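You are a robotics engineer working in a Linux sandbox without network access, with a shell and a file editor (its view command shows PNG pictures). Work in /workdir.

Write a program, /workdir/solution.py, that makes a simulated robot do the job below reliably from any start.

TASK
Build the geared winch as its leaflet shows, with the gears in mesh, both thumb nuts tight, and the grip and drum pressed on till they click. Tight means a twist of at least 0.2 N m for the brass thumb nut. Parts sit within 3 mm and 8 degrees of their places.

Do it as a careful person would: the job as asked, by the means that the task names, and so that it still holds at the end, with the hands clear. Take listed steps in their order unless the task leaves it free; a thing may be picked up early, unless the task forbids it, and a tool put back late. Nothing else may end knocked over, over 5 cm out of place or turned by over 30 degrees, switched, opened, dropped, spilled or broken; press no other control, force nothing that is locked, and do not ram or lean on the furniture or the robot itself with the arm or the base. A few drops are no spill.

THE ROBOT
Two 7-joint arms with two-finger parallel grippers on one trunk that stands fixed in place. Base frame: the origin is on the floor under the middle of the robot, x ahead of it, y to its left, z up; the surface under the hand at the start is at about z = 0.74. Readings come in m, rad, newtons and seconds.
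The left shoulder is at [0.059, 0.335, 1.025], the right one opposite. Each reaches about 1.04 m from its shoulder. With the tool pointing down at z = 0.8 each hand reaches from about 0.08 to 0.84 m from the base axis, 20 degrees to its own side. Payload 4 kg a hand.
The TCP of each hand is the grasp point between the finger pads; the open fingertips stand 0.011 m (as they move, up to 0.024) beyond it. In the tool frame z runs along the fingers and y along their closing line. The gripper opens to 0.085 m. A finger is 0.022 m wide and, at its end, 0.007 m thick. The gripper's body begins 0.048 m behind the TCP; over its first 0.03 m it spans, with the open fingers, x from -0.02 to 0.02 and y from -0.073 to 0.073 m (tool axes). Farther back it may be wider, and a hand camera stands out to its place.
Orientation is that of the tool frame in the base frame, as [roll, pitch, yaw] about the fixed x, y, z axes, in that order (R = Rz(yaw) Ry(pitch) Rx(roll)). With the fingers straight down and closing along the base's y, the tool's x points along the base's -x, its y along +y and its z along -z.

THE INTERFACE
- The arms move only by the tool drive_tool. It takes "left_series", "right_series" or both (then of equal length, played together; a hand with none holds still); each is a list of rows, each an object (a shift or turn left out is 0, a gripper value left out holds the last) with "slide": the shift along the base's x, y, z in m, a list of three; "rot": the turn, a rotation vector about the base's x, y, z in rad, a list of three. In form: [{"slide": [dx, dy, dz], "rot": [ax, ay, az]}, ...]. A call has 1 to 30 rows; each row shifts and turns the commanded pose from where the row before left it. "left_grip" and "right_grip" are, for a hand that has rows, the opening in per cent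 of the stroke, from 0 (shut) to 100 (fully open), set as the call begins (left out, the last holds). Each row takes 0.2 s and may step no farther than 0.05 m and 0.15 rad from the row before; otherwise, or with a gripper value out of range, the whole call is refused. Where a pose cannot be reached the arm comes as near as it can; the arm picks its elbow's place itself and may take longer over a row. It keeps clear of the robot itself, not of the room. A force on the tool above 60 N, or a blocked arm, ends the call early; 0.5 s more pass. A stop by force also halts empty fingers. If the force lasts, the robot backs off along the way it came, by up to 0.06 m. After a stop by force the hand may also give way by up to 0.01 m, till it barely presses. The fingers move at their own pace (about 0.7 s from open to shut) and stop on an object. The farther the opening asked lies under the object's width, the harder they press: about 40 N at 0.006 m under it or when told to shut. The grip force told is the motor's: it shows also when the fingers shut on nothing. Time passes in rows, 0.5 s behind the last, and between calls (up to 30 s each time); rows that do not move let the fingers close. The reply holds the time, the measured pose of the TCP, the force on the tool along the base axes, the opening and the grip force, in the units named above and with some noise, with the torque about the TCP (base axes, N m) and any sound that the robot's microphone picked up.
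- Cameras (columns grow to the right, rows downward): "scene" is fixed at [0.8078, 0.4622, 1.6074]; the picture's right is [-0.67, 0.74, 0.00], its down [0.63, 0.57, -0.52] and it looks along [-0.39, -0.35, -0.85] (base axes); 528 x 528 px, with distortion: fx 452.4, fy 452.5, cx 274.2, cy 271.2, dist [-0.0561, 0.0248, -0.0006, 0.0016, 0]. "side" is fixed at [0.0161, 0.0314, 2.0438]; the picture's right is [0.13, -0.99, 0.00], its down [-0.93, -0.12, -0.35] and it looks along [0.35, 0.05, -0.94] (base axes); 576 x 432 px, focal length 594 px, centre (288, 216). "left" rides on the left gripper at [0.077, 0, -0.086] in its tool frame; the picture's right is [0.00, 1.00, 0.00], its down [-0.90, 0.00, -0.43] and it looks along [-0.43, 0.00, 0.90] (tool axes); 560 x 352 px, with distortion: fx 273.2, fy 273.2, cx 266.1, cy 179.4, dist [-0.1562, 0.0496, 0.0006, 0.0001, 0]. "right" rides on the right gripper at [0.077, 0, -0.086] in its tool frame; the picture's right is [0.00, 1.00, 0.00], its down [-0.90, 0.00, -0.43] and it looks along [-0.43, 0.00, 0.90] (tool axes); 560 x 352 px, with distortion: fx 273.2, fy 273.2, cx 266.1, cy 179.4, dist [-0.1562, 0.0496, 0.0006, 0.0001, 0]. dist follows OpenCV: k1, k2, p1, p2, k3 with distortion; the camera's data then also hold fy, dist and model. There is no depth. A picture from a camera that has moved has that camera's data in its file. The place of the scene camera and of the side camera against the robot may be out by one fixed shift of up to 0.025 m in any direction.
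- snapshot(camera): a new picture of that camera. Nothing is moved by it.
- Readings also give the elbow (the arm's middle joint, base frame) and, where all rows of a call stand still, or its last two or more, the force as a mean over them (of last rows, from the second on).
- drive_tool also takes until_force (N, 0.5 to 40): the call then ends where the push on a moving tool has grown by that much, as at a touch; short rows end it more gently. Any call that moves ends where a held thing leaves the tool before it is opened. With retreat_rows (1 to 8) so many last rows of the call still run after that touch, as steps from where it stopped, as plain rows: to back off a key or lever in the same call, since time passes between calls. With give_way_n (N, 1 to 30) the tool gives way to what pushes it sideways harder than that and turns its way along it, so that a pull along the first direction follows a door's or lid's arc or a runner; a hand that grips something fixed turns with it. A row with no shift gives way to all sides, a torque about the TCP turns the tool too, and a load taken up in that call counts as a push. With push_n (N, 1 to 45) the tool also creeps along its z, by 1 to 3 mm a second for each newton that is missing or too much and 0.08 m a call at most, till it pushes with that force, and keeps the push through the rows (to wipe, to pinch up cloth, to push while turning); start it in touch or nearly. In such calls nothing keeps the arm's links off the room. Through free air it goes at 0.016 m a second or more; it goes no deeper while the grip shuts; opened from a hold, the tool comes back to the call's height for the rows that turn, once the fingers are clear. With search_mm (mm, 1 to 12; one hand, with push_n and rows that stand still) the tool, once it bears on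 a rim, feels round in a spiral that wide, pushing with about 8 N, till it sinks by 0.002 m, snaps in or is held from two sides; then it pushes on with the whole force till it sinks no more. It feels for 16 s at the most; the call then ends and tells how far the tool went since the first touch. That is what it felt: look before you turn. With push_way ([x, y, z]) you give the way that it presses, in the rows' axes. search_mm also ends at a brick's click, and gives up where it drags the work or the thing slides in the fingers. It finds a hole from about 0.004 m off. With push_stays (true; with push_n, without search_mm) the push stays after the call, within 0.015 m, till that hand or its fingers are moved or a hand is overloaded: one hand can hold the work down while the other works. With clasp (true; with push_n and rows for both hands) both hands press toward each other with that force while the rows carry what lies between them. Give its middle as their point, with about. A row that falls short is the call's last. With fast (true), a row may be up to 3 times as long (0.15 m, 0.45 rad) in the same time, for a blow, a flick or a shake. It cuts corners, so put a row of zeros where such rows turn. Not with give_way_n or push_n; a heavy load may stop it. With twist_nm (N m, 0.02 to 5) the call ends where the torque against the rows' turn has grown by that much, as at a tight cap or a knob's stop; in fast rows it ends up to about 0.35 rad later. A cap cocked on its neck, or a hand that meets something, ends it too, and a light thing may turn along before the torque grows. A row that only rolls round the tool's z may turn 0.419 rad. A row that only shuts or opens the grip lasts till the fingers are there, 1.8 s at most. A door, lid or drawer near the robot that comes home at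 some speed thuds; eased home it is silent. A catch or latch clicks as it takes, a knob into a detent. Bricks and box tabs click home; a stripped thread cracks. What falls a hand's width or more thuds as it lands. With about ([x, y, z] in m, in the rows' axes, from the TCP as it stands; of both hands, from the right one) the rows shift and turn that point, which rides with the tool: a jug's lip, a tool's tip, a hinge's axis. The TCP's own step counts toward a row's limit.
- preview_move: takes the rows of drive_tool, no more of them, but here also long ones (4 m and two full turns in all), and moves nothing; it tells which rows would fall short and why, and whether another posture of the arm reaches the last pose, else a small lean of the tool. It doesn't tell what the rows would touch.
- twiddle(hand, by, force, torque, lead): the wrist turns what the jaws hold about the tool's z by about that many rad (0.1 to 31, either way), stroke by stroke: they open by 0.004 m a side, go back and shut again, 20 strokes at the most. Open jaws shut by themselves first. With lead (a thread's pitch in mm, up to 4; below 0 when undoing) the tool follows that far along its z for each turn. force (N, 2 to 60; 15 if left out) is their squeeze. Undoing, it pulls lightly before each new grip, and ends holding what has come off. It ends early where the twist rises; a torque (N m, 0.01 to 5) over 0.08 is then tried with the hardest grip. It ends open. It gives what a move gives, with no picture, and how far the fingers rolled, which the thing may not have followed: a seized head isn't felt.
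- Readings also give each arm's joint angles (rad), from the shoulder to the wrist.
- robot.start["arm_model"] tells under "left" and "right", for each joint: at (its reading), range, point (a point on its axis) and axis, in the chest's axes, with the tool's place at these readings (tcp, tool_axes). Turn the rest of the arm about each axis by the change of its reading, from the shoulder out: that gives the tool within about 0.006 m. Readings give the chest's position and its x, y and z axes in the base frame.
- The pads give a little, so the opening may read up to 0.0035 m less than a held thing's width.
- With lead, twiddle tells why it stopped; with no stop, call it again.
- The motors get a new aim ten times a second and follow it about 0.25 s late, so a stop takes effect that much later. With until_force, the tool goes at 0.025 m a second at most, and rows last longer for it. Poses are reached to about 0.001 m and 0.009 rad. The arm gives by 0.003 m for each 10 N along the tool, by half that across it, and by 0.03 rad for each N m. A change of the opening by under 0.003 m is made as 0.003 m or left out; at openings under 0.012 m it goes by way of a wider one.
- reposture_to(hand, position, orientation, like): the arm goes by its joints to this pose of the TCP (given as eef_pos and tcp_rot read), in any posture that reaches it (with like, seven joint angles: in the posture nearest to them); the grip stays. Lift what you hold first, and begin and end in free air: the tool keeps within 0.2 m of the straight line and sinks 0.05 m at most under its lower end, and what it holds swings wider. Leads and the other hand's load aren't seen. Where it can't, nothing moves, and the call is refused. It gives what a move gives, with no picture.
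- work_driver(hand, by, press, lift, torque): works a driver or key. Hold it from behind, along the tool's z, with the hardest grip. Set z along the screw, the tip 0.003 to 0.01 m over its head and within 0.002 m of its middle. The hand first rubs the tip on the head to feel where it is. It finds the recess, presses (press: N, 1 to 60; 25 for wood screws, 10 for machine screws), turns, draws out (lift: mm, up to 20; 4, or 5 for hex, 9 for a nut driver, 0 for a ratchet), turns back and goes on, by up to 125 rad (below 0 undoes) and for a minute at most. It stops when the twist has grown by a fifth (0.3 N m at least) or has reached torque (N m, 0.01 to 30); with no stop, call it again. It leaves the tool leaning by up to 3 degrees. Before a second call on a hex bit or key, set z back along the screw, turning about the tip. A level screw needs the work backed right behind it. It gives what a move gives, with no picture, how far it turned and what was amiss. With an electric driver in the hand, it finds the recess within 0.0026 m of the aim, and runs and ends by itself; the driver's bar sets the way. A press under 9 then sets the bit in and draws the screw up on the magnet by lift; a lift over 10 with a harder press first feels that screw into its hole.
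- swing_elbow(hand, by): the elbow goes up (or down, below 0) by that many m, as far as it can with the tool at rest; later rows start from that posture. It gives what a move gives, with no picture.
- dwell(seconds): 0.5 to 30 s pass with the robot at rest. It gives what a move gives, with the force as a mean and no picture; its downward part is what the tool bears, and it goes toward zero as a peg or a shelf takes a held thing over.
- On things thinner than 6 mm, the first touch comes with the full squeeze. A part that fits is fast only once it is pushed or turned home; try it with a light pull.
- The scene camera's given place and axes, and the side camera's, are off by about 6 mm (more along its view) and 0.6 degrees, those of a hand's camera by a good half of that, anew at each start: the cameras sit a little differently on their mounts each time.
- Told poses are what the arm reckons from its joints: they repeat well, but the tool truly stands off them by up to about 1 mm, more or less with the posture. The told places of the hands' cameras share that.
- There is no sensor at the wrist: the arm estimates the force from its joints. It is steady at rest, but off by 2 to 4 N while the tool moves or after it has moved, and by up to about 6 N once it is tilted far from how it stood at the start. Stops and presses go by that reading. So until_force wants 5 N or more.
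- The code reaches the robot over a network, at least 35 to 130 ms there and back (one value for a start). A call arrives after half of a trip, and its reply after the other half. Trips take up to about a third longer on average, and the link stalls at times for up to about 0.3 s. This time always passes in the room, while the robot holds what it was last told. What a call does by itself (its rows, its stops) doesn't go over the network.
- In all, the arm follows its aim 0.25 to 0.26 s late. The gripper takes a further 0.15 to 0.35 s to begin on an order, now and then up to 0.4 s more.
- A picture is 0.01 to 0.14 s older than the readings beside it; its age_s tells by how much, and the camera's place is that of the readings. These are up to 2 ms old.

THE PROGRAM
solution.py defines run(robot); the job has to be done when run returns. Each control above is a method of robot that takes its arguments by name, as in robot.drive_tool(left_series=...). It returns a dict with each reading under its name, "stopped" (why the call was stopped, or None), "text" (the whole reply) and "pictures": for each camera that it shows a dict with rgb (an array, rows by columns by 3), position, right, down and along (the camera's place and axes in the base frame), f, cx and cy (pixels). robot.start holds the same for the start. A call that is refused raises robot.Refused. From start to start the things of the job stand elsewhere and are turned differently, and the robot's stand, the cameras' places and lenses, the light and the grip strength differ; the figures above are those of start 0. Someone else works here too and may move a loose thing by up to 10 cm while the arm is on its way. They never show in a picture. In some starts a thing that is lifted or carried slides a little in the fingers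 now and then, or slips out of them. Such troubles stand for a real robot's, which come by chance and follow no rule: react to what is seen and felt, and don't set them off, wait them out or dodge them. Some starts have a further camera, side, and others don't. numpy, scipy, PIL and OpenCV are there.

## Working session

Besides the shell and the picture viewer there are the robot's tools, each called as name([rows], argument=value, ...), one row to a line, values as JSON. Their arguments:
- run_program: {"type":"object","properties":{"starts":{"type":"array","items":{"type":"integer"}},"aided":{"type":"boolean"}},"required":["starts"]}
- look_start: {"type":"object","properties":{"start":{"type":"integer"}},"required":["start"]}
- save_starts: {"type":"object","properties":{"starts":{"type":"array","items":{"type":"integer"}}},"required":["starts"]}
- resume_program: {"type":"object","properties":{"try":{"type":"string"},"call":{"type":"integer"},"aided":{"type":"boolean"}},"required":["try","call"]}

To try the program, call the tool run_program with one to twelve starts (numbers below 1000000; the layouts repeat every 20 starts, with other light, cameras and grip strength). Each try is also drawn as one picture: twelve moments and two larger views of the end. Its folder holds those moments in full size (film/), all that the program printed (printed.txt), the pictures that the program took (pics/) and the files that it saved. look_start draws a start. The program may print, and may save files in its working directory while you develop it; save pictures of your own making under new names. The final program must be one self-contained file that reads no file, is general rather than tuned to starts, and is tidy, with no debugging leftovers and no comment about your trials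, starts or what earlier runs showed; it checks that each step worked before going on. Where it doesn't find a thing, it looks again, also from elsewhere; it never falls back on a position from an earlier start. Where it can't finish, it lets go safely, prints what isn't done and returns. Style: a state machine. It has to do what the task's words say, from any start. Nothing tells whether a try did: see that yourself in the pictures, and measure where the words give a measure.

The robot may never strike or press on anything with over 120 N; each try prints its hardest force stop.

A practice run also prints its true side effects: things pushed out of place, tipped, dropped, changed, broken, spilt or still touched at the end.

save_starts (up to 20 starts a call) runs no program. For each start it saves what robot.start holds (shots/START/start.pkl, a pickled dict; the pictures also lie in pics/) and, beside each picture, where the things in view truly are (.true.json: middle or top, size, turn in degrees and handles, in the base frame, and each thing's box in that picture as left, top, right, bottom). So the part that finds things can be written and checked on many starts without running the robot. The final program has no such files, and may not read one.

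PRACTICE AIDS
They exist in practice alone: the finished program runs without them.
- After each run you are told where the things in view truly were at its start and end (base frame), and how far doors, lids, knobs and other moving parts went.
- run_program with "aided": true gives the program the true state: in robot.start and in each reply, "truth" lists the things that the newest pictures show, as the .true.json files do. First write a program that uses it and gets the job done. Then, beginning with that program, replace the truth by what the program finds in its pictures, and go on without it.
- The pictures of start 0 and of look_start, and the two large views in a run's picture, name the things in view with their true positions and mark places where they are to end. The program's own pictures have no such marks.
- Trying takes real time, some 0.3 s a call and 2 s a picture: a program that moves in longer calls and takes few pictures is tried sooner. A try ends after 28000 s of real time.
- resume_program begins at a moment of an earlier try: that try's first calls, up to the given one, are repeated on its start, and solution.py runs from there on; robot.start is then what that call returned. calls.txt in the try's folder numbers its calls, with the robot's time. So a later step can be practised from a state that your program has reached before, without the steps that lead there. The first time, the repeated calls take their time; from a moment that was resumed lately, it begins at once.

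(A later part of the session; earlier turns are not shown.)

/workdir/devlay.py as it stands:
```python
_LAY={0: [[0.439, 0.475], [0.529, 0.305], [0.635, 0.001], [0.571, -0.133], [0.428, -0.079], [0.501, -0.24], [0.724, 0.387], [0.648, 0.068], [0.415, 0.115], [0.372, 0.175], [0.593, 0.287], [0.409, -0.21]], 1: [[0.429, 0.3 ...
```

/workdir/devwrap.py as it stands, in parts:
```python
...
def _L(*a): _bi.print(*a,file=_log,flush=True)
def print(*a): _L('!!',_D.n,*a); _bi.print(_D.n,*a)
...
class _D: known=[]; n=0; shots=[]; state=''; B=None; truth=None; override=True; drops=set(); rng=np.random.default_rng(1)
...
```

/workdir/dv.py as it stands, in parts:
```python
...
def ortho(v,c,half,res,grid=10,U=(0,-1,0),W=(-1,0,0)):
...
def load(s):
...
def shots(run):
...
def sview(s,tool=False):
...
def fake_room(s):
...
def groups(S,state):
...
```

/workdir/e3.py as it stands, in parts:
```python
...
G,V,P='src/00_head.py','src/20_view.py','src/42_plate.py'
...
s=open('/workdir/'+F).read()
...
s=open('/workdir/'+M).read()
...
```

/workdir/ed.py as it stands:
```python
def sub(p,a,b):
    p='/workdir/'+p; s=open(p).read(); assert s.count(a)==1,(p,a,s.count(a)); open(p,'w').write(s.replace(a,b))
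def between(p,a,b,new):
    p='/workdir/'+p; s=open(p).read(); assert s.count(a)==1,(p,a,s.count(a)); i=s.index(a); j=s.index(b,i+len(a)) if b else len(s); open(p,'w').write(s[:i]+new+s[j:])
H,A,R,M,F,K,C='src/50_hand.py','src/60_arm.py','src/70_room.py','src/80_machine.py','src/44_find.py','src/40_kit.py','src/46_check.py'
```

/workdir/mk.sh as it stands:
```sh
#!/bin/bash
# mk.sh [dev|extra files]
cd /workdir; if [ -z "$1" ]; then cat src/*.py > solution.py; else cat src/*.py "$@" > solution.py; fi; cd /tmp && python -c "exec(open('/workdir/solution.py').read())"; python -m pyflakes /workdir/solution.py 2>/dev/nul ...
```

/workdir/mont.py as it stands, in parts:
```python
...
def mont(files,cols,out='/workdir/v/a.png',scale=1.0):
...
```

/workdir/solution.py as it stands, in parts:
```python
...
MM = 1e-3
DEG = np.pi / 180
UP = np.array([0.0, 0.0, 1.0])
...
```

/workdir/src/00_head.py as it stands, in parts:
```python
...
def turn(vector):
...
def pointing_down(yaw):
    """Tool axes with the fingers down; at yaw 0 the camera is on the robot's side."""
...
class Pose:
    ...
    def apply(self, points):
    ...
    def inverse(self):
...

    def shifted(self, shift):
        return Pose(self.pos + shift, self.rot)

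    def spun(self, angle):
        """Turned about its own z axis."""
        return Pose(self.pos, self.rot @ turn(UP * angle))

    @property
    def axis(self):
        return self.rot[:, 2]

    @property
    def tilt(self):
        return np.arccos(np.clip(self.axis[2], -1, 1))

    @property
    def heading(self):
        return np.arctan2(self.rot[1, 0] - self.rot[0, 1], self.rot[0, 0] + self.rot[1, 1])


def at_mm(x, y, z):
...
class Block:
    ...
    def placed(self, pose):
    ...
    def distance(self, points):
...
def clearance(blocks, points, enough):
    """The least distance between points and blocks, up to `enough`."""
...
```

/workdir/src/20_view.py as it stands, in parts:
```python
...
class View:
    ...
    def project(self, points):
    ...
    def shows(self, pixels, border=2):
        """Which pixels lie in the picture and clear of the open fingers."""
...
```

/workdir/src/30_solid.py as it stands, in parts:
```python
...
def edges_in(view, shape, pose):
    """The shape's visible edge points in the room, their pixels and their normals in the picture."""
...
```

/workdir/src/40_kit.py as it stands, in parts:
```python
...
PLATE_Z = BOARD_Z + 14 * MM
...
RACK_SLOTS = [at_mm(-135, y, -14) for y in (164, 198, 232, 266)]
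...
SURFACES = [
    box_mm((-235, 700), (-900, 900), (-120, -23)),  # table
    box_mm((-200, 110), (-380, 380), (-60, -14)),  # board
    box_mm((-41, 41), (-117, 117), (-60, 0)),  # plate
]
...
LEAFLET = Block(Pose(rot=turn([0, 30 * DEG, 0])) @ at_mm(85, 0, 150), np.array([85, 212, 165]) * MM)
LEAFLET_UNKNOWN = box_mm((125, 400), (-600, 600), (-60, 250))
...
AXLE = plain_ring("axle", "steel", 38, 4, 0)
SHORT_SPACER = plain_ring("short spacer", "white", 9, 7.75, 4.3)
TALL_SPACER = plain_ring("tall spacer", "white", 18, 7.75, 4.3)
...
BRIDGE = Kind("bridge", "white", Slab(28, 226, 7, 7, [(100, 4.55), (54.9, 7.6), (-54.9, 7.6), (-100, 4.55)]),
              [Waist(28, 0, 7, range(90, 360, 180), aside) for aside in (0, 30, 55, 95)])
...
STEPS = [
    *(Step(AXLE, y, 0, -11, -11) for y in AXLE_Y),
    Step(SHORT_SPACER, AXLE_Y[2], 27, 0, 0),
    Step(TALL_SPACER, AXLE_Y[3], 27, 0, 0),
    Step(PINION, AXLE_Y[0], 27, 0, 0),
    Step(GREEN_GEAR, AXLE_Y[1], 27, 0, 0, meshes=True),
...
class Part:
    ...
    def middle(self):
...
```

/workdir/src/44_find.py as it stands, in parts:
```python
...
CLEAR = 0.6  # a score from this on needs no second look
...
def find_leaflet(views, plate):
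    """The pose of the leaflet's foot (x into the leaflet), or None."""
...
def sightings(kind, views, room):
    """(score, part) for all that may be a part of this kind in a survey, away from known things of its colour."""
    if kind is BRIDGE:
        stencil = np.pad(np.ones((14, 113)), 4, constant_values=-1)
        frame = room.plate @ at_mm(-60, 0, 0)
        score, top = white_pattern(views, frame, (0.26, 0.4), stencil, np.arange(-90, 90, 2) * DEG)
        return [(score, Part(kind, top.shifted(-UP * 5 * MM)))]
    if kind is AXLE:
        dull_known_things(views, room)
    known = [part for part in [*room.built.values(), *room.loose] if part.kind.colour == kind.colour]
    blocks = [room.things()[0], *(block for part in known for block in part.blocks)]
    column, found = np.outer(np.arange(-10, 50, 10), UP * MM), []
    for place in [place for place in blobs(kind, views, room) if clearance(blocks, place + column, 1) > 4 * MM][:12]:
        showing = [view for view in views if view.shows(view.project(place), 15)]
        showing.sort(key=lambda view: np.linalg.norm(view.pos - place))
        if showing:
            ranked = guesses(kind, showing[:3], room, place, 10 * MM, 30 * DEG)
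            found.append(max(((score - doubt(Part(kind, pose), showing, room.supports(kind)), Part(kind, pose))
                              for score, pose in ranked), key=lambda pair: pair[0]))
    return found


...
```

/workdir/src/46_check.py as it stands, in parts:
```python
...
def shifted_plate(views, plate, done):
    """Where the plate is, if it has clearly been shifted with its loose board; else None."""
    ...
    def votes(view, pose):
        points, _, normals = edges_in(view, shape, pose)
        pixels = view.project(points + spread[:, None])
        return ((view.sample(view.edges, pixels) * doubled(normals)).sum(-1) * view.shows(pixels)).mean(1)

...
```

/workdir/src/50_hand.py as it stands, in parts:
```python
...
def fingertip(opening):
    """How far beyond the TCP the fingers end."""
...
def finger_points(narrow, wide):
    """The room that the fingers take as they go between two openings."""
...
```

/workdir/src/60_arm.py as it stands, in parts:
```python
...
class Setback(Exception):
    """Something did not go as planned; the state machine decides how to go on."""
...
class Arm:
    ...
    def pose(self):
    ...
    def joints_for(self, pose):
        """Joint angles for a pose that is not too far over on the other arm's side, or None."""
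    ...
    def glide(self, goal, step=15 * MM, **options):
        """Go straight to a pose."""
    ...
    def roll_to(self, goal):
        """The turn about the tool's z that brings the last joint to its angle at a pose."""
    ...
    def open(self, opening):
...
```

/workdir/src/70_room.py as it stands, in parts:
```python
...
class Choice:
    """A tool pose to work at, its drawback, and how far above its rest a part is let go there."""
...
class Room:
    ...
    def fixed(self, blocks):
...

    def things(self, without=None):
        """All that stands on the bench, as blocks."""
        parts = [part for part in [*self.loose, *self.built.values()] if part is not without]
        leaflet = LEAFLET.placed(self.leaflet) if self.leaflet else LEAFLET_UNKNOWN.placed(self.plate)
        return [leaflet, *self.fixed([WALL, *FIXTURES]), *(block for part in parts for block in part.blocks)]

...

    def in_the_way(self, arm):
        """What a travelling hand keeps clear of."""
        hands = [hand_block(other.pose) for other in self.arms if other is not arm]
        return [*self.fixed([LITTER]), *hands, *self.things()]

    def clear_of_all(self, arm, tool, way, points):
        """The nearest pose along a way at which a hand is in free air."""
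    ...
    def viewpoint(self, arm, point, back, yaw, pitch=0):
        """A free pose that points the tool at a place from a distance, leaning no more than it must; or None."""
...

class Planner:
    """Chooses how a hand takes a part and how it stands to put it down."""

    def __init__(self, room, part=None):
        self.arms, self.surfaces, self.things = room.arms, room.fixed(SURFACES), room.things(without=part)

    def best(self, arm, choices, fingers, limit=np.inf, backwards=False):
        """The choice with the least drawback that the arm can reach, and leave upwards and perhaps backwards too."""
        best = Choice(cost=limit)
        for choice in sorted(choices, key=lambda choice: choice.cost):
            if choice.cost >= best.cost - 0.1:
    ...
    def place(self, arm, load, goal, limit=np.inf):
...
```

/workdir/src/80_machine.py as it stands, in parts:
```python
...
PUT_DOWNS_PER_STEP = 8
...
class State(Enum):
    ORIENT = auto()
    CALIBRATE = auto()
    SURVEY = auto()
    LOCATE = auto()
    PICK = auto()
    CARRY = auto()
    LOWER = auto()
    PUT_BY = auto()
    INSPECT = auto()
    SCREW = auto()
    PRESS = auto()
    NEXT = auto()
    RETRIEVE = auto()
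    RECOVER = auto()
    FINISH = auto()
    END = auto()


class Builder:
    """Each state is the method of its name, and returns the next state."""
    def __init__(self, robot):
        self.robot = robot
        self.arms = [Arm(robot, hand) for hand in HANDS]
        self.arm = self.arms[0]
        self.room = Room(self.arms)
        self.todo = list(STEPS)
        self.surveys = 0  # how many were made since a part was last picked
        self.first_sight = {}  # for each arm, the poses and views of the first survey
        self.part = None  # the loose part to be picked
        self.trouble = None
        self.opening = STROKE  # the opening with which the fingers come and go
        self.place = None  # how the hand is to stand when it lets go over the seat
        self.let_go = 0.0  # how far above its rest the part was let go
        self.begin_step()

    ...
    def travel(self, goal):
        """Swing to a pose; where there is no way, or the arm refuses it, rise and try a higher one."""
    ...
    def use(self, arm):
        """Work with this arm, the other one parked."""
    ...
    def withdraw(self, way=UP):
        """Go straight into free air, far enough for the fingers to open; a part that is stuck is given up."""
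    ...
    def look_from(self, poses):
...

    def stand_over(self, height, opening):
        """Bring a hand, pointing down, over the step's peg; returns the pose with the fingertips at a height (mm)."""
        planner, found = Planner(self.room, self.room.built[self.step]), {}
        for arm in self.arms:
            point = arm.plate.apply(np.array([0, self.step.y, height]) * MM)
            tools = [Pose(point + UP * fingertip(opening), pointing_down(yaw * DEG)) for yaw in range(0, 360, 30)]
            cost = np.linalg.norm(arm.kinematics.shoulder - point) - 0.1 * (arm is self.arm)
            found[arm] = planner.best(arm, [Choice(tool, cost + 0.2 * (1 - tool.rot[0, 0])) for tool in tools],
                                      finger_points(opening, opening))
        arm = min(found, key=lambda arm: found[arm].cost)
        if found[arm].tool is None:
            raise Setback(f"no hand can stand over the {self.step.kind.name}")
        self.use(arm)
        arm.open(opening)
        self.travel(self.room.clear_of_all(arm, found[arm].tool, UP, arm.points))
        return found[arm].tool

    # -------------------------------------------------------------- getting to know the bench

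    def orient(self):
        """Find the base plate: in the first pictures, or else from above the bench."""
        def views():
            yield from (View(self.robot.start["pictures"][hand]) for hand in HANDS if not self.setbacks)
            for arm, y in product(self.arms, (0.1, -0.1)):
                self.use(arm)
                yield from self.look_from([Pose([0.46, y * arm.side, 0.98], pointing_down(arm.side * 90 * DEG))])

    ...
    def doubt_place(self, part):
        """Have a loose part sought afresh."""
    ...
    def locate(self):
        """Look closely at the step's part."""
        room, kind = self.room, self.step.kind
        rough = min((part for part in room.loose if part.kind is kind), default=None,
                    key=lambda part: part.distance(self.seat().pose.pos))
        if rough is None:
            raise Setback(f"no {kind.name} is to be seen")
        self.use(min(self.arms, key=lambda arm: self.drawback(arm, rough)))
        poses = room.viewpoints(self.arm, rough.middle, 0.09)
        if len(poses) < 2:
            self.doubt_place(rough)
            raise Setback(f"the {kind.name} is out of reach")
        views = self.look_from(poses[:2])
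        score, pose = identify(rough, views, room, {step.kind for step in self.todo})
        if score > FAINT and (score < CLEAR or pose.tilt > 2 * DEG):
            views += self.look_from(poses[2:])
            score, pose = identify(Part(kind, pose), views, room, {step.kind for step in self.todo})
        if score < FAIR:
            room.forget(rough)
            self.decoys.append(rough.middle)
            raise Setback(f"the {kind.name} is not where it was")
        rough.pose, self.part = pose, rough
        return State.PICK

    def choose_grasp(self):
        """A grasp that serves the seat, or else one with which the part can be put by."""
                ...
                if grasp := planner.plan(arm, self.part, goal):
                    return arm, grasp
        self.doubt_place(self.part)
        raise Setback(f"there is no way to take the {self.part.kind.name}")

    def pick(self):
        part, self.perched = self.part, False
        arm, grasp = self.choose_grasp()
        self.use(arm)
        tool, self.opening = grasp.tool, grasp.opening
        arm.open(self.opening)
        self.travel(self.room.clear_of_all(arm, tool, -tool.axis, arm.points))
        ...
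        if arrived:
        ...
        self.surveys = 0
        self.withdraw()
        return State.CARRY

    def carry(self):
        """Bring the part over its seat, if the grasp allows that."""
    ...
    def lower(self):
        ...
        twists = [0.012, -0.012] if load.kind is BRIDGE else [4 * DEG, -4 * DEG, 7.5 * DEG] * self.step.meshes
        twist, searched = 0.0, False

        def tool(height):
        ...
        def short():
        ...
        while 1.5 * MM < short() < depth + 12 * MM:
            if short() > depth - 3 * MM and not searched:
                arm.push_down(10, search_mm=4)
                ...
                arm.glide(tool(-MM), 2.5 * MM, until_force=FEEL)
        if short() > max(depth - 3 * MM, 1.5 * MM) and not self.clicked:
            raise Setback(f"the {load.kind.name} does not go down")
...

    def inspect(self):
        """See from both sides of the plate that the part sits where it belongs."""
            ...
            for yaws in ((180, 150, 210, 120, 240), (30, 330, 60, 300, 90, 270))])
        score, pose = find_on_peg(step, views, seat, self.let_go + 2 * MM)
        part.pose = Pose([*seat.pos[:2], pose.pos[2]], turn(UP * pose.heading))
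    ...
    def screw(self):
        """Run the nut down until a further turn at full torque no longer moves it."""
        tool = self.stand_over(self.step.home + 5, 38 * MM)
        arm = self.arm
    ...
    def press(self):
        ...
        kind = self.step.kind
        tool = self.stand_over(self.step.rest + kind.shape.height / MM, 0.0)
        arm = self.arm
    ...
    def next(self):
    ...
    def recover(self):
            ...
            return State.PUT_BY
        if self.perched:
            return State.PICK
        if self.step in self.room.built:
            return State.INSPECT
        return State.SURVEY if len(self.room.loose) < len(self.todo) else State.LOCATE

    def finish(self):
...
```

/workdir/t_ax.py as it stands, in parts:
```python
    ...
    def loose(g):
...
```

View /workdir/v/a.png

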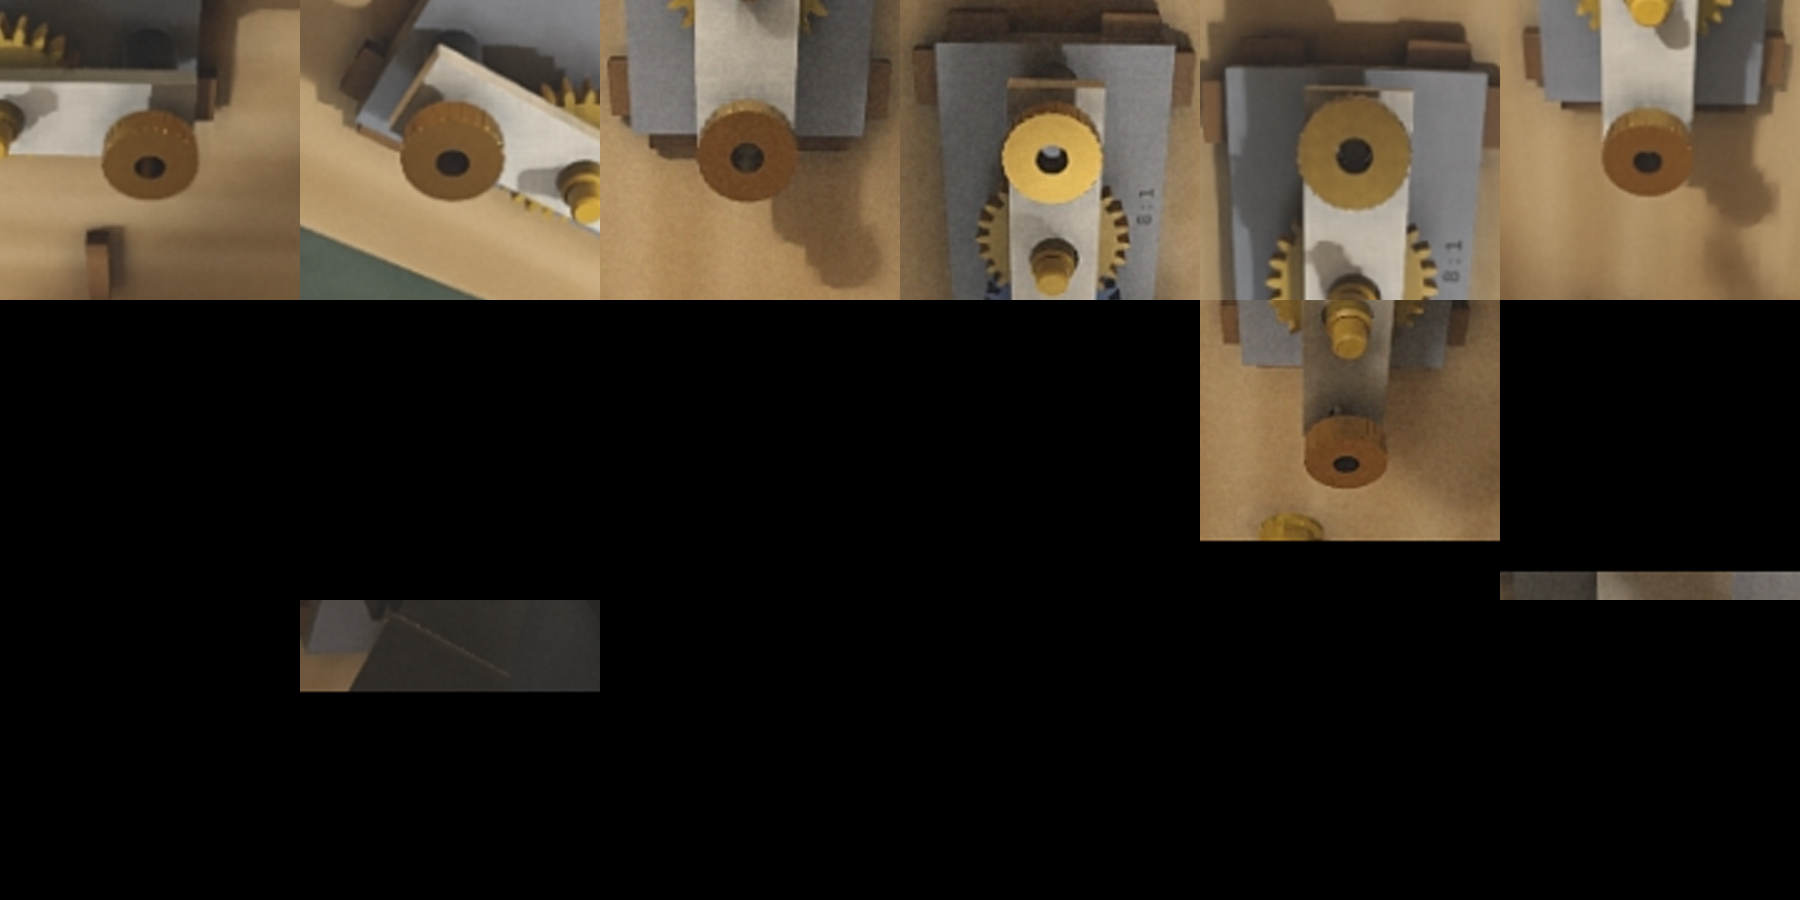

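```bash
cd /workdir && cat > e1.py <<'EOF'
from ed import *
sub(C,'''        points, _, normals = edges_in(view, shape, pose)
''','''        points, _, normals = (column[::3] for column in edges_in(view, shape, pose))
''')
# room
sub(R,'''    def in_the_way(self, arm):''','''    def shift_board(self, move):
        self.plate = move @ self.plate
        for arm in self.arms:
            arm.plate = move @ arm.plate
        for part in [*self.loose, *self.built.values()]:
            part.pose = move @ part.pose

    def in_the_way(self, arm):''')
sub(R,'''

class Planner:''','''
    def way_into_the_open(self, part):
        """The level shift that gives a part the most room, without running it into anything or off the table."""
        blocks, hull = [*self.things(without=part), *self.fixed(SURFACES[2:])], part.hull + UP * 2 * MM

        def room(shift):
            return min(clearance(blocks, hull + shift, 25 * MM), (hull + shift - self.plate.pos)[:, 0].min() + 0.2)

        least = min(room(0), 0) - 2 * MM
        paths = (np.outer(np.arange(5, 45, 5) * MM, turn(UP * angle * DEG)[0]) for angle in range(0, 360, 15))
        shifts = [shift for path in paths for shift in takewhile(lambda shift: room(shift) > least, path)]
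        return max(shifts, key=lambda shift: room(shift) + np.linalg.norm(shift) / 20, default=None)


class Planner:''')
# machine
sub(M,'''    PICK = auto()
''','''    PICK = auto()
    DRAG = auto()
''')
sub(M,'''        self.part = None  # the loose part to be picked
''','''        self.part = None  # the loose part to be picked
        self.plainly_seen = None  # the loose part that last showed beyond doubt
''')
between(M,'    def stand_over(self, height, opening):','        arm = min(found','''    def stand_over(self, part, height, opening):
        """Bring a hand, pointing down, over a part; returns the pose with the fingertips at a height."""
        planner, found = Planner(self.room, part), {}
        for arm in self.arms:
            point = (arm.plate @ self.room.plate.inverse()).apply([*part.middle[:2], height])
            tools = [Pose(point + UP * fingertip(opening), pointing_down(yaw * DEG)) for yaw in range(0, 360, 30)]
            cost = np.linalg.norm(arm.kinematics.shoulder - point) - 0.1 * (arm is self.arm)
            found[arm] = planner.best(arm, [Choice(tool, cost + 0.2 * (1 - tool.rot[0, 0])) for tool in tools],
                                      finger_points(opening, opening))
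''')
sub(M,'no hand can stand over the {self.step.kind.name}','no hand can stand over the {part.kind.name}')
sub(M,'self.stand_over(self.step.home + 5, 38 * MM)','self.stand_over(self.room.built[self.step], PLATE_Z + (self.step.home + 5) * MM, 38 * MM)')
sub(M,'self.stand_over(self.step.rest + kind.shape.height / MM, 0.0)','self.stand_over(self.room.built[self.step], PLATE_Z + self.step.rest * MM + kind.shape.height, 0.0)')
sub(M,'''        rough.pose, self.part = pose, rough
''','''        rough.pose, self.part = pose, rough
        self.plainly_seen = rough if score >= CLEAR else None
''')
sub(M,'''                    return arm, grasp
        self.doubt_place(self.part)
        raise Setback(f"there is no way to take the {self.part.kind.name}")
''','''                    return arm, grasp
        return None, None
''')
sub(M,'''        arm, grasp = self.choose_grasp()
''','''        arm, grasp = self.choose_grasp()
        if grasp is None:
            return State.DRAG
''')
sub(M,'''    def carry(self):''','''    def drag(self):
        """Draw a part that the jaws can't get round into the open, with the shut fingertips on top of it."""
        part, shift = self.part, self.room.way_into_the_open(self.part)
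        self.doubt_place(part)
        if part is not self.plainly_seen or shift is None:
            raise Setback(f"there is no way to take the {part.kind.name}")
        tool = self.stand_over(part, part.hull[:, 2].max(), 0.0)
        arm = self.arm
        if not arm.glide(tool.shifted(-UP * 12 * MM), 2.5 * MM, until_force=6):
            arm.glide(arm.aim.shifted(shift), 3 * MM, push_n=8, push_way=[0, 0, -1])
        self.room.loose.append(Part(part.kind, part.pose.shifted(shift)))
        self.withdraw()
        return self.start_over()

    def carry(self):''')
sub(M,'''        twist, searched = 0.0, False
''','''        twist, searched, on_rim = 0.0, False, max(depth - 3 * MM, 3.5 * MM)
''')
sub(M,'if short() > depth - 3 * MM and not searched:','if short() > on_rim and not searched:')
sub(M,'if short() > max(depth - 3 * MM, 1.5 * MM) and not self.clicked:','if short() > on_rim and not self.clicked:')
sub(M,'''        self.withdraw()
        self.put_downs += 1
        return State.LOCATE if self.put_downs <= PUT_DOWNS_PER_STEP else State.FINISH
''','''        self.withdraw()
        return self.start_over()
''')
sub(M,'''    # -------------------------------------------------------------- getting to know the bench
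''','''    def start_over(self):
        """The state that follows when the part has been moved aside."""
        self.put_downs += 1
        return State.INSPECT if self.put_downs <= PUT_DOWNS_PER_STEP else State.FINISH

    # -------------------------------------------------------------- getting to know the bench
''')
between(M,'    def inspect(self):','        score, pose = find_on_peg','''    def look_at_seat(self):
        """Views of the step's seat from both sides of the plate."""
        point = Part(self.step.kind, self.seat().pose).middle
        for arm in sorted(self.arms, key=lambda arm: arm is not self.arm):
            poses = [next(filter(None, (self.room.viewpoint(arm, point, 0.08, yaw * arm.side, pitch)
                                        for pitch, yaw in product((-15, 0), yaws))), None)
                     for yaws in ((180, 150, 210, 120, 240), (30, 330, 60, 300, 90, 270))]
            if any(poses):
                self.use(arm)
                return self.look_from(poses)
        raise Setback(f"the seat of the {self.step.kind.name} is out of sight")

    def inspect(self):
        """See whether the plate is where it was, and whether the part, if it has been put on, sits where it belongs."""
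        step, room, views = self.step, self.room, self.look_at_seat()
        if plate := shifted_plate(views, self.arm.plate, STEPS[:STEPS.index(step)]):
            room.shift_board(plate @ self.arm.plate.inverse())
        if step not in room.built:
            return State.SURVEY if len(room.loose) < len(self.todo) else State.LOCATE
        part = room.built[step]
        seat = Pose(self.seat().pose.pos, part.pose.rot)
''')
sub(M,'''        if self.perched:
            return State.PICK
        if self.step in self.room.built:
            return State.INSPECT
        return State.SURVEY if len(self.room.loose) < len(self.todo) else State.LOCATE
''','''        return State.PICK if self.perched else State.INSPECT
''')
EOF
PYTHONPATH=. python e1.py && bash mk.sh && cat devmodel.py | cut -c1-200; grep -n "LOCATE 12\|FORCED\|!!" runs/017_start76/log.txt | sed -n 1,30p | cut -c1-120; grep -n "LOCATE 12\|FORCED\|!!" runs/017_start77/log.txt | sed -n 1,30p | cut -c1-120; sed -n 1,3p runs/017_start76/calls.txt | cut -c1-200
```

```text
_AM={'left': {'at': [-0.73932, 0.47421, -1.21615, 1.62246, 0.45274, 1.36275, 2.60159], 'range': [[-3.05433, 3.05433], [-2.19911, 2.19911], [-3.05433, 3.05433], [0.03491, 2.53073], [-3.05433, 3.05433],
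_CH=[0.0001, 0.0001, 1.0247]
25:FORCED DROP 0.8950747927979016 [410.8  26.4 866.6]
26:!! 160 CARRY: the axle has left the fingers
65:FORCED DROP 0.41807994166427126 [308.9 161.7 848.4]
66:!! 289 CARRY: the short spacer has left the fingers
110:!! 451 CARRY: the green double gear has left the fingers
139:FORCED DROP 0.4781644990936084 [ 433.9 -161.7  852.4]
140:!! 565 CARRY: the yellow output gear has left the fingers
171:692 LOCATE 12 bridge t1527 real3159
177:!! 705 CARRY: the bridge has left the fingers
180:!! 716 INSPECT: the bridge is not on its seat
185:751 LOCATE 12 bridge t1643 real3270
196:!! 766 PICK: there is no way to take the bridge
201:800 LOCATE 12 bridge t1754 real3375
212:!! 815 PICK: there is no way to take the bridge
217:850 LOCATE 12 bridge t1868 real3487
228:!! 865 PICK: there is no way to take the bridge
233:898 LOCATE 12 bridge t1974 real3585
244:!! 913 PICK: there is no way to take the bridge
249:948 LOCATE 12 bridge t2084 real3685
260:!! 963 PICK: there is no way to take the bridge
265:997 LOCATE 12 bridge t2194 real3790
276:!! 1012 PICK: there is no way to take the bridge
281:1047 LOCATE 12 bridge t2305 real3900
292:!! 1062 PICK: there is no way to take the bridge
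297:1095 LOCATE 12 bridge t2410 real3997
308:!! 1110 PICK: there is no way to take the bridge
313:1145 LOCATE 12 bridge t2520 real4096
324:!! 1160 PICK: there is no way to take the bridge
329:1194 LOCATE 12 bridge t2631 real4199
340:!! 1209 PICK: there is no way to take the bridge
55:FORCED DROP 0.44930576921757276 [415.8 204.5 847. ]
56:!! 247 CARRY: the tall spacer has left the fingers
91:FORCED DROP 0.1327249179981163 [ 462.9 -137.2  851.8]
92:!! 390 CARRY: the blue double gear has left the fingers
133:543 LOCATE 12 bridge t1070 real2716
138:FORCED DROP 0.6943209621512465 [459.7 112.  840.9]
139:!! 558 CARRY: the bridge has left the fingers
142:!! 569 INSPECT: the bridge is not on its seat
147:602 LOCATE 12 bridge t1185 real2833
156:!! 611 PICK: there is no way to take the bridge
161:643 LOCATE 12 bridge t1276 real2932
168:!! 651 PICK: there is no way to take the bridge
173:684 LOCATE 12 bridge t1374 real3025
182:!! 693 PICK: there is no way to take the bridge
187:724 LOCATE 12 bridge t1467 real3114
197:!! 737 PICK: there is no way to take the bridge
202:770 LOCATE 12 bridge t1565 real3205
211:!! 779 PICK: there is no way to take the bridge
216:811 LOCATE 12 bridge t1657 real3293
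223:!! 819 PICK: there is no way to take the bridge
228:852 LOCATE 12 bridge t1744 real3378
237:!! 861 PICK: there is no way to take the bridge
242:892 LOCATE 12 bridge t1832 real3467
251:!! 901 PICK: there is no way to take the bridge
256:934 LOCATE 12 bridge t1925 real3555
265:!! 943 PICK: there is no way to take the bridge
270:975 LOCATE 12 bridge t2014 real3634
277:!! 983 PICK: there is no way to take the bridge
282:1016 LOCATE 12 bridge t2101 real3716
291:!! 1025 PICK: there is no way to take the bridge
1 7.9 s reposture_to
2 16.7 s reposture_to
3 18.4 s reposture_to
```

```bash
cd /workdir && cat > e1.py <<'EOF'
from ed import *
sub(R,'''        least = min(room(0), 0) - 2 * MM
''','')
sub(R,'room(shift) > least','room(shift) > -4 * MM')
EOF
PYTHONPATH=. python e1.py
cat > exp8.py <<'EOF'
_SEED=1; _JIT=0.03; _STOP=99; _DROPS={}
_sp=shifted_plate
def shifted_plate(v,p,d): return _sp(v,p,[])
_fb=foot_by_bore; _X=dict(wrong=True,n=0)
def foot_by_bore(part,views):
    p=_fb(part,views)
    if part.kind is not _D.B.step.kind: return p
    if p.tilt>2.9 and _X['wrong']: _X['wrong']=False; _D.B.put_downs=0; _L('NOW FLIPPED')
    return Part(part.kind,p).flipped if _X['wrong'] else p
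_car=Builder.carry
def _carry(s):
    a=s.arm
    if s.step.kind is BRIDGE:
        _X['n']+=1; s.put_downs=0
        if _X['n']>3: return State.PUT_BY if _X['n']==4 else State.FINISH
        g=s.room.plate@[at_mm(-63,10,-12),at_mm(-52,-5,2),at_mm(62,0,-11)][_X['n']-1]
        tool=min((g.spun(h)@a.load.pose.inverse() for h in (0,np.pi)),key=lambda t:abs(a.roll_to(t)) if a.joints_for(t) is not None else 99).shifted(UP*12*MM)
        s.travel(s.room.clear_of_all(a,tool,UP,a.points)); a.glide(tool,5*MM,until_force=8); a.open(0.034); s.withdraw(); return State.SURVEY
    if Planner(s.room).place(a,a.load,s.seat()).tool is not None and not _X['wrong']:
        _L('HELD UPRIGHT'); s.put_downs=99
    return State.PUT_BY
Builder.carry=_carry
_run=run
def run(robot):
    T=np.array([t['centre'][:2] for t in robot.start['truth']]); lay=max(_LAY,key=lambda n:sum(np.linalg.norm(T-c,axis=1).min()<.002 for c in _LAY[n])/len(_LAY[n]))
    k={0:12,1:16,2:15}[lay]; _i=Builder.__init__
    def init(s,r): _i(s,r); s.todo.insert(0,s.todo.pop(k))
    Builder.__init__=init; _run(robot)
EOF
bash mk.sh devwrap.py devlay.py exp8.py; cat > t_sv.py <<'EOF'
# survey regression on first surveys
from dv import *
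import os
for run in sorted(r.split('/')[-1] for a in sys.argv[1:] for r in glob.glob('runs/'+a)):
  S=shots(run); G=groups(S,'survey')
  for g in (G[:1] if run!='017_start73' else G[:3]):
    room,k=fake_room(g[0]); V=[sview(q) for q in g[:8]]; room.loose+=[Part(AXLE,room.plate@s) for s in RACK_SLOTS[k:]]
    room.leaflet=L=find_leaflet(V,room.plate); T=[t for q in g for t in q['truth'] or []]; out=''
    for kind in (SHORT_SPACER,TALL_SPACER):
        seen=sightings(kind,V,room); d=lambda p,n:min([p.distance(np.array(t['centre'])) for t in T if n in t['name']],default=1)
        out+=' | true %.2f false %.2f'%(max([s for s,p in seen if d(p,kind.name)<.008],default=0),max([s for s,p in seen if d(p,'spacer')>.02],default=0))
    sc,b=sightings(BRIDGE,V,room)[0]
    old=[l for l in open('runs/%s/log.txt'%run) if 'find_leaflet' in l][0].split('s ',1)[1].strip()
    print(run,k,L and '%s %.0f'%((L.pos[:2]*1e3).round(),L.heading/DEG),old,out,'bridge %.2f'%sc,((b.middle-room.loose[0].middle)[:2]*1e3).round(),flush=True)
EOF
python t_sv.py '017*' '016*'
```

```text
016_start60 0 [707.  23.] 3 [707.2  22.7 740. ] 3  | true 0.77 false 0.48 | true 0.88 false 0.44 bridge 0.75 [0. 0.]
016_start61 0 [659.  20.] 6 [659.   19.6 740. ] 6  | true 0.86 false 0.53 | true 0.92 false 0.30 bridge 0.73 [0. 0.]
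016_start62 0 [827. -62.] 2 [827.  -62.2 740. ] 2  | true 1.00 false 0.50 | true 0.82 false 0.29 bridge 0.78 [-0.  2.]
016_start63 0 [621.  -6.] -3 [621.2  -5.6 740. ] -3  | true 0.92 false 0.53 | true 0.92 false 0.35 bridge 0.73 [0. 0.]
016_start64 0 [819.  65.] -1 [817.3  65.3 740. ] -1  | true 0.94 false 0.36 | true 0.87 false 0.33 bridge 0.74 [0. 2.]
016_start65 0 [721.  89.] 4 [720.8  88.7 740. ] 4  | true 0.92 false 0.46 | true 0.80 false 0.36 bridge 0.76 [0. 0.]
016_start66 0 [769.  32.] -9 [769.   31.6 740. ] -9  | true 0.99 false 0.45 | true 0.86 false 0.36 bridge 0.76 [0. 0.]
016_start67 0 [667. -28.] -3 [667.  -28.4 740. ] -3  | true 0.95 false 0.56 | true 0.77 false 0.32 bridge 0.74 [0. 0.]
016_start68 0 [783.  27.] -9 [782.7  27.2 740. ] -9  | true 0.99 false 0.43 | true 0.87 false 0.32 bridge 0.76 [0. 0.]
016_start69 0 [683. -55.] 16 [682.8 -54.9 740. ] 16  | true 0.76 false 0.49 | true 0.74 false 0.34 bridge 0.68 [0. 0.]
016_start70 0 [ 731. -107.] -6 [ 731. -107.  740.] -6  | true 0.97 false 0.38 | true 0.85 false 0.32 bridge 0.72 [0. 0.]
016_start71 0 [609.   1.] 1 [608.6   1.4 740. ] 1  | true 0.97 false 0.51 | true 0.91 false 0.35 bridge 0.75 [0. 0.]
017_start72 0 [779. -35.] -6 [779. -35. 740.] -6  | true 0.65 false 0.66 | true 0.74 false 0.53 bridge 0.76 [0. 0.]
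017_start73 0 [769.  27.] 8 [768.7  27.  740. ] 8  | true 0.88 false 0.49 | true 0.65 false 0.48 bridge 0.75 [0. 0.]
017_start73 4 [769.  29.] 8 [768.7  27.  740. ] 8  | true 0.94 false 0.51 | true 0.64 false 0.49 bridge 0.75 [0. 0.]
017_start73 4 [771.  27.] 8 [768.7  27.  740. ] 8  | true 0.73 false 0.38 | true 0.78 false 0.39 bridge 0.78 [0. 0.]
017_start74 0 [681.  74.] -1 [681.1  75.5 740. ] -2  | true 0.85 false 0.43 | true 0.79 false 0.38 bridge 0.74 [-0.  2.]
017_start75 0 [733. -36.] 7 [732.8 -36.3 740. ] 7  | true 0.98 false 0.41 | true 0.89 false 0.33 bridge 0.72 [0. 0.]
017_start76 0 [629.   1.] 7 [629.3   0.5 740. ] 7  | true 0.77 false 0.54 | true 0.86 false 0.33 bridge 0.75 [0. 0.]
017_start77 0 [675.  97.] 10 [674.6  96.5 740. ] 10  | true 0.90 false 0.47 | true 0.92 false 0.27 bridge 0.71 [0. 0.]
017_start78 0 [705.  89.] -4 [704.9  88.7 740. ] -4  | true 0.98 false 0.44 | true 0.78 false 0.33 bridge 0.74 [0. 0.]
017_start79 0 [827. -47.] 4 [826.9 -48.5 740. ] 4  | true 0.85 false 0.45 | true 0.79 false 0.20 bridge 0.75 [0. 0.]
017_start80 0 [705.  25.] 3 [704.8  25.2 740. ] 3  | true 0.83 false 0.49 | true 0.87 false 0.32 bridge 0.68 [0. 0.]
017_start81 0 [659.  17.] 6 [658.6  17.1 740. ] 6  | true 0.90 false 0.48 | true 0.96 false 0.31 bridge 0.76 [0. 0.]
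017_start83 0 [621.  -4.] -3 [621.4  -4.3 740. ] -3  | true 0.95 false 0.55 | true 0.89 false 0.28 bridge 0.69 [0. 0.]
```

```bash
cd /workdir && cat > t_b.py <<'EOF'
from dv import *
ims=[]
for run in ('017_start72','017_start73','017_start81','017_start76'):
    S=shots(run); g=groups(S,'survey')[0]; room,k=fake_room(g[0]); V=[sview(q) for q in g[:8]]; room.leaflet=find_leaflet(V,room.plate)
    print(run,[(round(s,2),((p.middle-room.plate.pos)*1e3).round().tolist()) for s,p in sorted(sightings(SHORT_SPACER,V,room),key=lambda x:-x[0])[:5]])
    c=room.plate.apply(np.array([-180,300,-14])*MM); v=min([v for v in V if v.shows(v.project(c),30)],key=lambda v:np.linalg.norm(v.pos-c))
    ims.append(ortho(v,c,(100,50),0.3,10))
mont(ims,2)
EOF
python t_b.py
```

```text
017_start72 [(np.float64(0.66), [279.0, -202.0, -15.0]), (np.float64(0.65), [-92.0, 395.0, -15.0]), (np.float64(0.59), [-197.0, 333.0, -6.0]), (np.float64(0.42), [-184.0, 306.0, -5.0]), (np.float64(0.36), [-182.0, 357.0, -5.0])]
017_start73 [(np.float64(0.88), [-82.0, 120.0, -10.0]), (np.float64(0.54), [-185.0, 313.0, -6.0]), (np.float64(0.49), [279.0, -160.0, -15.0]), (np.float64(0.47), [-44.0, 100.0, -6.0]), (np.float64(0.45), [-183.0, 286.0, -6.0])]
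017_start81 [(np.float64(0.9), [-67.0, 357.0, -10.0]), (np.float64(0.83), [-219.0, 316.0, -15.0]), (np.float64(0.48), [-44.0, -101.0, -6.0]), (np.float64(0.34), [-182.0, 311.0, -5.0]), (np.float64(0.3), [-183.0, 335.0, -6.0])]
017_start76 [(np.float64(0.77), [-217.0, 278.0, -14.0]), (np.float64(0.57), [-83.0, 36.0, -6.0]), (np.float64(0.54), [-45.0, -99.0, -6.0]), (np.float64(0.49), [-44.0, 101.0, -6.0]), (np.float64(0.33), [-44.0, -74.0, 8.0])]
```

View /workdir/v/a.png

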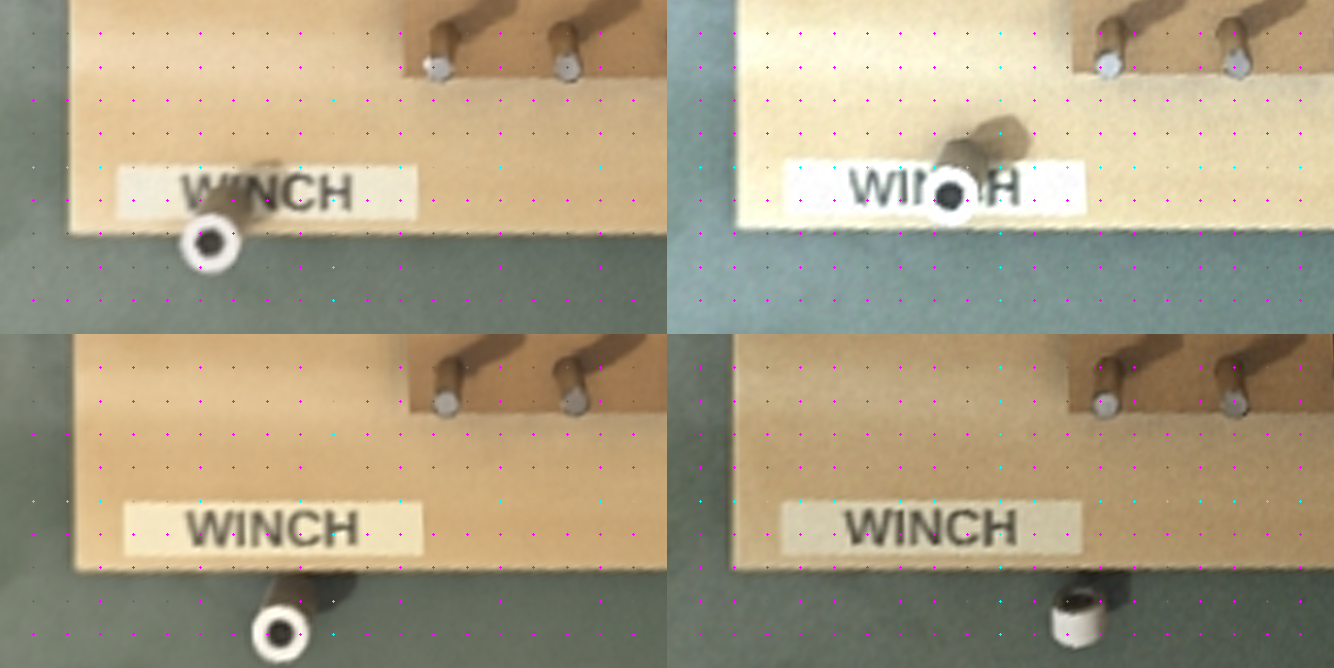

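```bash
cd /workdir && cat > e1.py <<'EOF'
from ed import *
sub(F,'''        showing = [view for view in views if view.shows(view.project(place), 15)]
''','''        showing = [view for view in views if view.shows(view.project(place), 15)
                   and leaflet.distance(np.linspace(place, view.pos, 60)).min() > 0]
''')
sub(F,'''    blocks = [room.things()[0], *(block for part in known for block in part.blocks)]
''','''    leaflet = room.leaflet_block
    blocks = [leaflet, *(block for part in known for block in part.blocks)]
''')
sub(R,'''        leaflet = LEAFLET.placed(self.leaflet) if self.leaflet else LEAFLET_UNKNOWN.placed(self.plate)
        return [leaflet, ''','''        return [self.leaflet_block, ''')
sub(R,'''    def things(self''','''    @property
    def leaflet_block(self):
        return LEAFLET.placed(self.leaflet) if self.leaflet else LEAFLET_UNKNOWN.placed(self.plate)

    def things(self''')
EOF
PYTHONPATH=. python e1.py && bash mk.sh devwrap.py devlay.py exp8.py && python t_sv.py '017_start7[23]'
```

```text
017_start72 0 [779. -35.] -6 [779. -35. 740.] -6  | true 0.65 false 0.42 | true 0.74 false 0.37 bridge 0.76 [0. 0.]
017_start73 0 [769.  27.] 8 [768.7  27.  740. ] 8  | true 0.88 false 0.47 | true 0.65 false 0.46 bridge 0.75 [0. 0.]
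017_start73 4 [769.  29.] 8 [768.7  27.  740. ] 8  | true 0.94 false 0.45 | true 0.64 false 0.44 bridge 0.75 [0. 0.]
017_start73 4 [771.  27.] 8 [768.7  27.  740. ] 8  | true 0.73 false 0.38 | true 0.78 false 0.39 bridge 0.78 [0. 0.]
```

run_program(starts=[100,101,102], aided=true)

```text
start 100: the program ran to its end; ended at 875 s after 339 calls; force stops 0; side effects: none; picture: runs/019_start100/film.png
truly, at the start (base frame, m): steel axle middle [0.41, 0.381, 0.768], turned -90.0 degrees; steel axle middle [0.41, 0.347, 0.768], turned -90.0 degrees; steel axle middle [0.41, 0.313, 0.768], turned -90.0 degrees; steel axle middle [0.41, 0.279, 0.768], turned -90.0 degrees; short spacer middle [0.439, 0.475, 0.753], turned 92.0 degrees; tall spacer middle [0.529, 0.305, 0.758], turned -94.0 degrees; red drive pinion middle [0.635, 0.001, 0.774], turned 75.0 degrees; green double gear middle [0.571, -0.133, 0.757], turned 103.0 degrees; blue double gear middle [0.428, -0.079, 0.757], turned -61.0 degrees; yellow output gear middle [0.501, -0.24, 0.765], turned -114.0 degrees; bridge pillar middle [0.724, 0.387, 0.754], turned 171.0 degrees; bridge pillar middle [0.648, 0.068, 0.763], turned 56.0 degrees; winch bridge middle [0.415, 0.115, 0.761], turned -90.0 degrees; brass thumb nut middle [0.372, 0.175, 0.755], turned 160.0 degrees; brass thumb nut middle [0.593, 0.287, 0.755], turned -178.0 degrees; red drive grip middle [0.409, -0.21, 0.757], turned 78.0 degrees
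truly, at the end (base frame, m): steel axle middle [0.41, 0.381, 0.768], turned -90.0 degrees; steel axle middle [0.41, 0.347, 0.768], turned -90.0 degrees; steel axle middle [0.41, 0.313, 0.768], turned -90.0 degrees; steel axle middle [0.41, 0.279, 0.768], turned -90.0 degrees; short spacer middle [0.439, 0.475, 0.753], turned 92.0 degrees; tall spacer middle [0.529, 0.305, 0.758], turned -94.0 degrees; red drive pinion middle [0.638, 0.001, 0.774], turned 71.0 degrees; green double gear middle [0.571, -0.133, 0.757], turned 103.0 degrees; blue double gear middle [0.428, -0.079, 0.757], turned -61.0 degrees; yellow output gear middle [0.501, -0.24, 0.765], turned -114.0 degrees; bridge pillar middle [0.724, 0.387, 0.754], turned 171.0 degrees; bridge pillar middle [0.648, 0.068, 0.763], turned 56.0 degrees; winch bridge middle [0.415, 0.115, 0.761], turned -90.0 degrees; brass thumb nut middle [0.372, 0.175, 0.755], turned 160.0 degrees; brass thumb nut middle [0.593, 0.287, 0.755], turned -178.0 degrees; red drive grip middle [0.409, -0.21, 0.757], turned 78.0 degrees
203 LOCATE: the bridge is not where it was
339 Not done: bridge, axle, axle, axle, axle, short spacer, tall spacer, red pinion, green double gear, blue double gear, yellow output gear, pillar, pillar, thumb nut, thumb nut, red grip, drum

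start 101: the program ran to its end; ended at 754 s after 249 calls; force stops 0; side effects: none; picture: runs/019_start101/film.png
truly, at the start (base frame, m): steel axle middle [0.36, 0.281, 0.768], turned -90.0 degrees; steel axle middle [0.36, 0.247, 0.768], turned -90.0 degrees; steel axle middle [0.36, 0.213, 0.768], turned -90.0 degrees; steel axle middle [0.36, 0.179, 0.768], turned -90.0 degrees; short spacer middle [0.429, 0.373, 0.753], turned 165.0 degrees; tall spacer middle [0.282, 0.331, 0.749], turned 83.0 degrees; red drive pinion middle [0.562, -0.331, 0.774], turned 18.0 degrees; green double gear middle [0.565, -0.148, 0.757], turned -23.0 degrees; blue double gear middle [0.365, -0.15, 0.757], turned 62.0 degrees; yellow output gear middle [0.283, -0.258, 0.762], turned 6.0 degrees; bridge pillar middle [0.524, 0.254, 0.763], turned 41.0 degrees; bridge pillar middle [0.585, 0.237, 0.763], turned 132.0 degrees; winch bridge middle [0.365, 0.015, 0.761], turned -90.0 degrees; brass thumb nut middle [0.302, 0.087, 0.755], turned 122.0 degrees; brass thumb nut middle [0.62, 0.32, 0.746], turned 131.0 degrees; red drive grip middle [0.458, -0.331, 0.757], turned -57.0 degrees
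truly, at the end (base frame, m): steel axle middle [0.36, 0.281, 0.768], turned -90.0 degrees; steel axle middle [0.36, 0.247, 0.768], turned -90.0 degrees; steel axle middle [0.36, 0.213, 0.768], turned -90.0 degrees; steel axle middle [0.36, 0.179, 0.768], turned -90.0 degrees; short spacer middle [0.429, 0.373, 0.753], turned 165.0 degrees; tall spacer middle [0.282, 0.331, 0.749], turned 83.0 degrees; red drive pinion middle [0.562, -0.331, 0.774], turned 18.0 degrees; green double gear middle [0.565, -0.148, 0.757], turned -23.0 degrees; blue double gear middle [0.365, -0.15, 0.757], turned 62.0 degrees; yellow output gear middle [0.283, -0.258, 0.762], turned 6.0 degrees; bridge pillar middle [0.524, 0.254, 0.763], turned 41.0 degrees; bridge pillar middle [0.585, 0.237, 0.763], turned 132.0 degrees; winch bridge middle [0.365, 0.015, 0.761], turned -90.0 degrees; brass thumb nut middle [0.302, 0.087, 0.755], turned 122.0 degrees; brass thumb nut middle [0.62, 0.32, 0.746], turned 131.0 degrees; red drive grip middle [0.458, -0.331, 0.757], turned -57.0 degrees
156 PICK: the fingers did not get the drum
249 Not done: drum, axle, axle, axle, axle, short spacer, tall spacer, red pinion, green double gear, blue double gear, yellow output gear, pillar, pillar, bridge, thumb nut, thumb nut, red grip

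start 102: the program ran to its end; ended at 559 s after 190 calls; force stops 0; side effects: none; picture: runs/019_start102/film.png
truly, at the start (base frame, m): steel axle middle [0.51, 0.231, 0.768], turned -90.0 degrees; steel axle middle [0.51, 0.197, 0.768], turned -90.0 degrees; steel axle middle [0.51, 0.163, 0.768], turned -90.0 degrees; steel axle middle [0.51, 0.129, 0.768], turned -90.0 degrees; short spacer middle [0.431, 0.207, 0.744], turned -162.0 degrees; tall spacer middle [0.466, 0.032, 0.758], turned -11.0 degrees; red drive pinion middle [0.751, -0.216, 0.774], turned 41.0 degrees; green double gear middle [0.745, -0.331, 0.757], turned 2.0 degrees; blue double gear middle [0.542, -0.22, 0.757], turned -116.0 degrees; yellow output gear middle [0.43, -0.131, 0.762], turned 168.0 degrees; bridge pillar middle [0.721, 0.235, 0.763], turned -179.0 degrees; bridge pillar middle [0.723, 0.32, 0.763], turned -144.0 degrees; winch bridge middle [0.515, -0.035, 0.761], turned -90.0 degrees; brass thumb nut middle [0.613, 0.145, 0.755], turned -171.0 degrees; brass thumb nut middle [0.68, 0.151, 0.755], turned -22.0 degrees; red drive grip middle [0.488, -0.358, 0.757], turned 1.0 degrees
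truly, at the end (base frame, m): steel axle middle [0.51, 0.231, 0.768], turned -90.0 degrees; steel axle middle [0.51, 0.197, 0.768], turned -90.0 degrees; steel axle middle [0.51, 0.163, 0.768], turned -90.0 degrees; steel axle middle [0.51, 0.129, 0.768], turned -90.0 degrees; short spacer middle [0.431, 0.207, 0.744], turned -162.0 degrees; tall spacer middle [0.466, 0.032, 0.758], turned -11.0 degrees; red drive pinion middle [0.751, -0.216, 0.774], turned 41.0 degrees; green double gear middle [0.745, -0.331, 0.757], turned 2.0 degrees; blue double gear middle [0.542, -0.22, 0.757], turned -116.0 degrees; yellow output gear middle [0.43, -0.131, 0.762], turned 168.0 degrees; bridge pillar middle [0.721, 0.235, 0.763], turned -179.0 degrees; bridge pillar middle [0.723, 0.32, 0.763], turned -144.0 degrees; winch bridge middle [0.515, -0.035, 0.761], turned -90.0 degrees; brass thumb nut middle [0.613, 0.145, 0.755], turned -171.0 degrees; brass thumb nut middle [0.68, 0.151, 0.755], turned -22.0 degrees; red drive grip middle [0.614, -0.373, 0.757], turned 10.0 degrees
190 Not done: red grip, axle, axle, axle, axle, short spacer, tall spacer, red pinion, green double gear, blue double gear, yellow output gear, pillar, pillar, bridge, thumb nut, thumb nut, drum
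```

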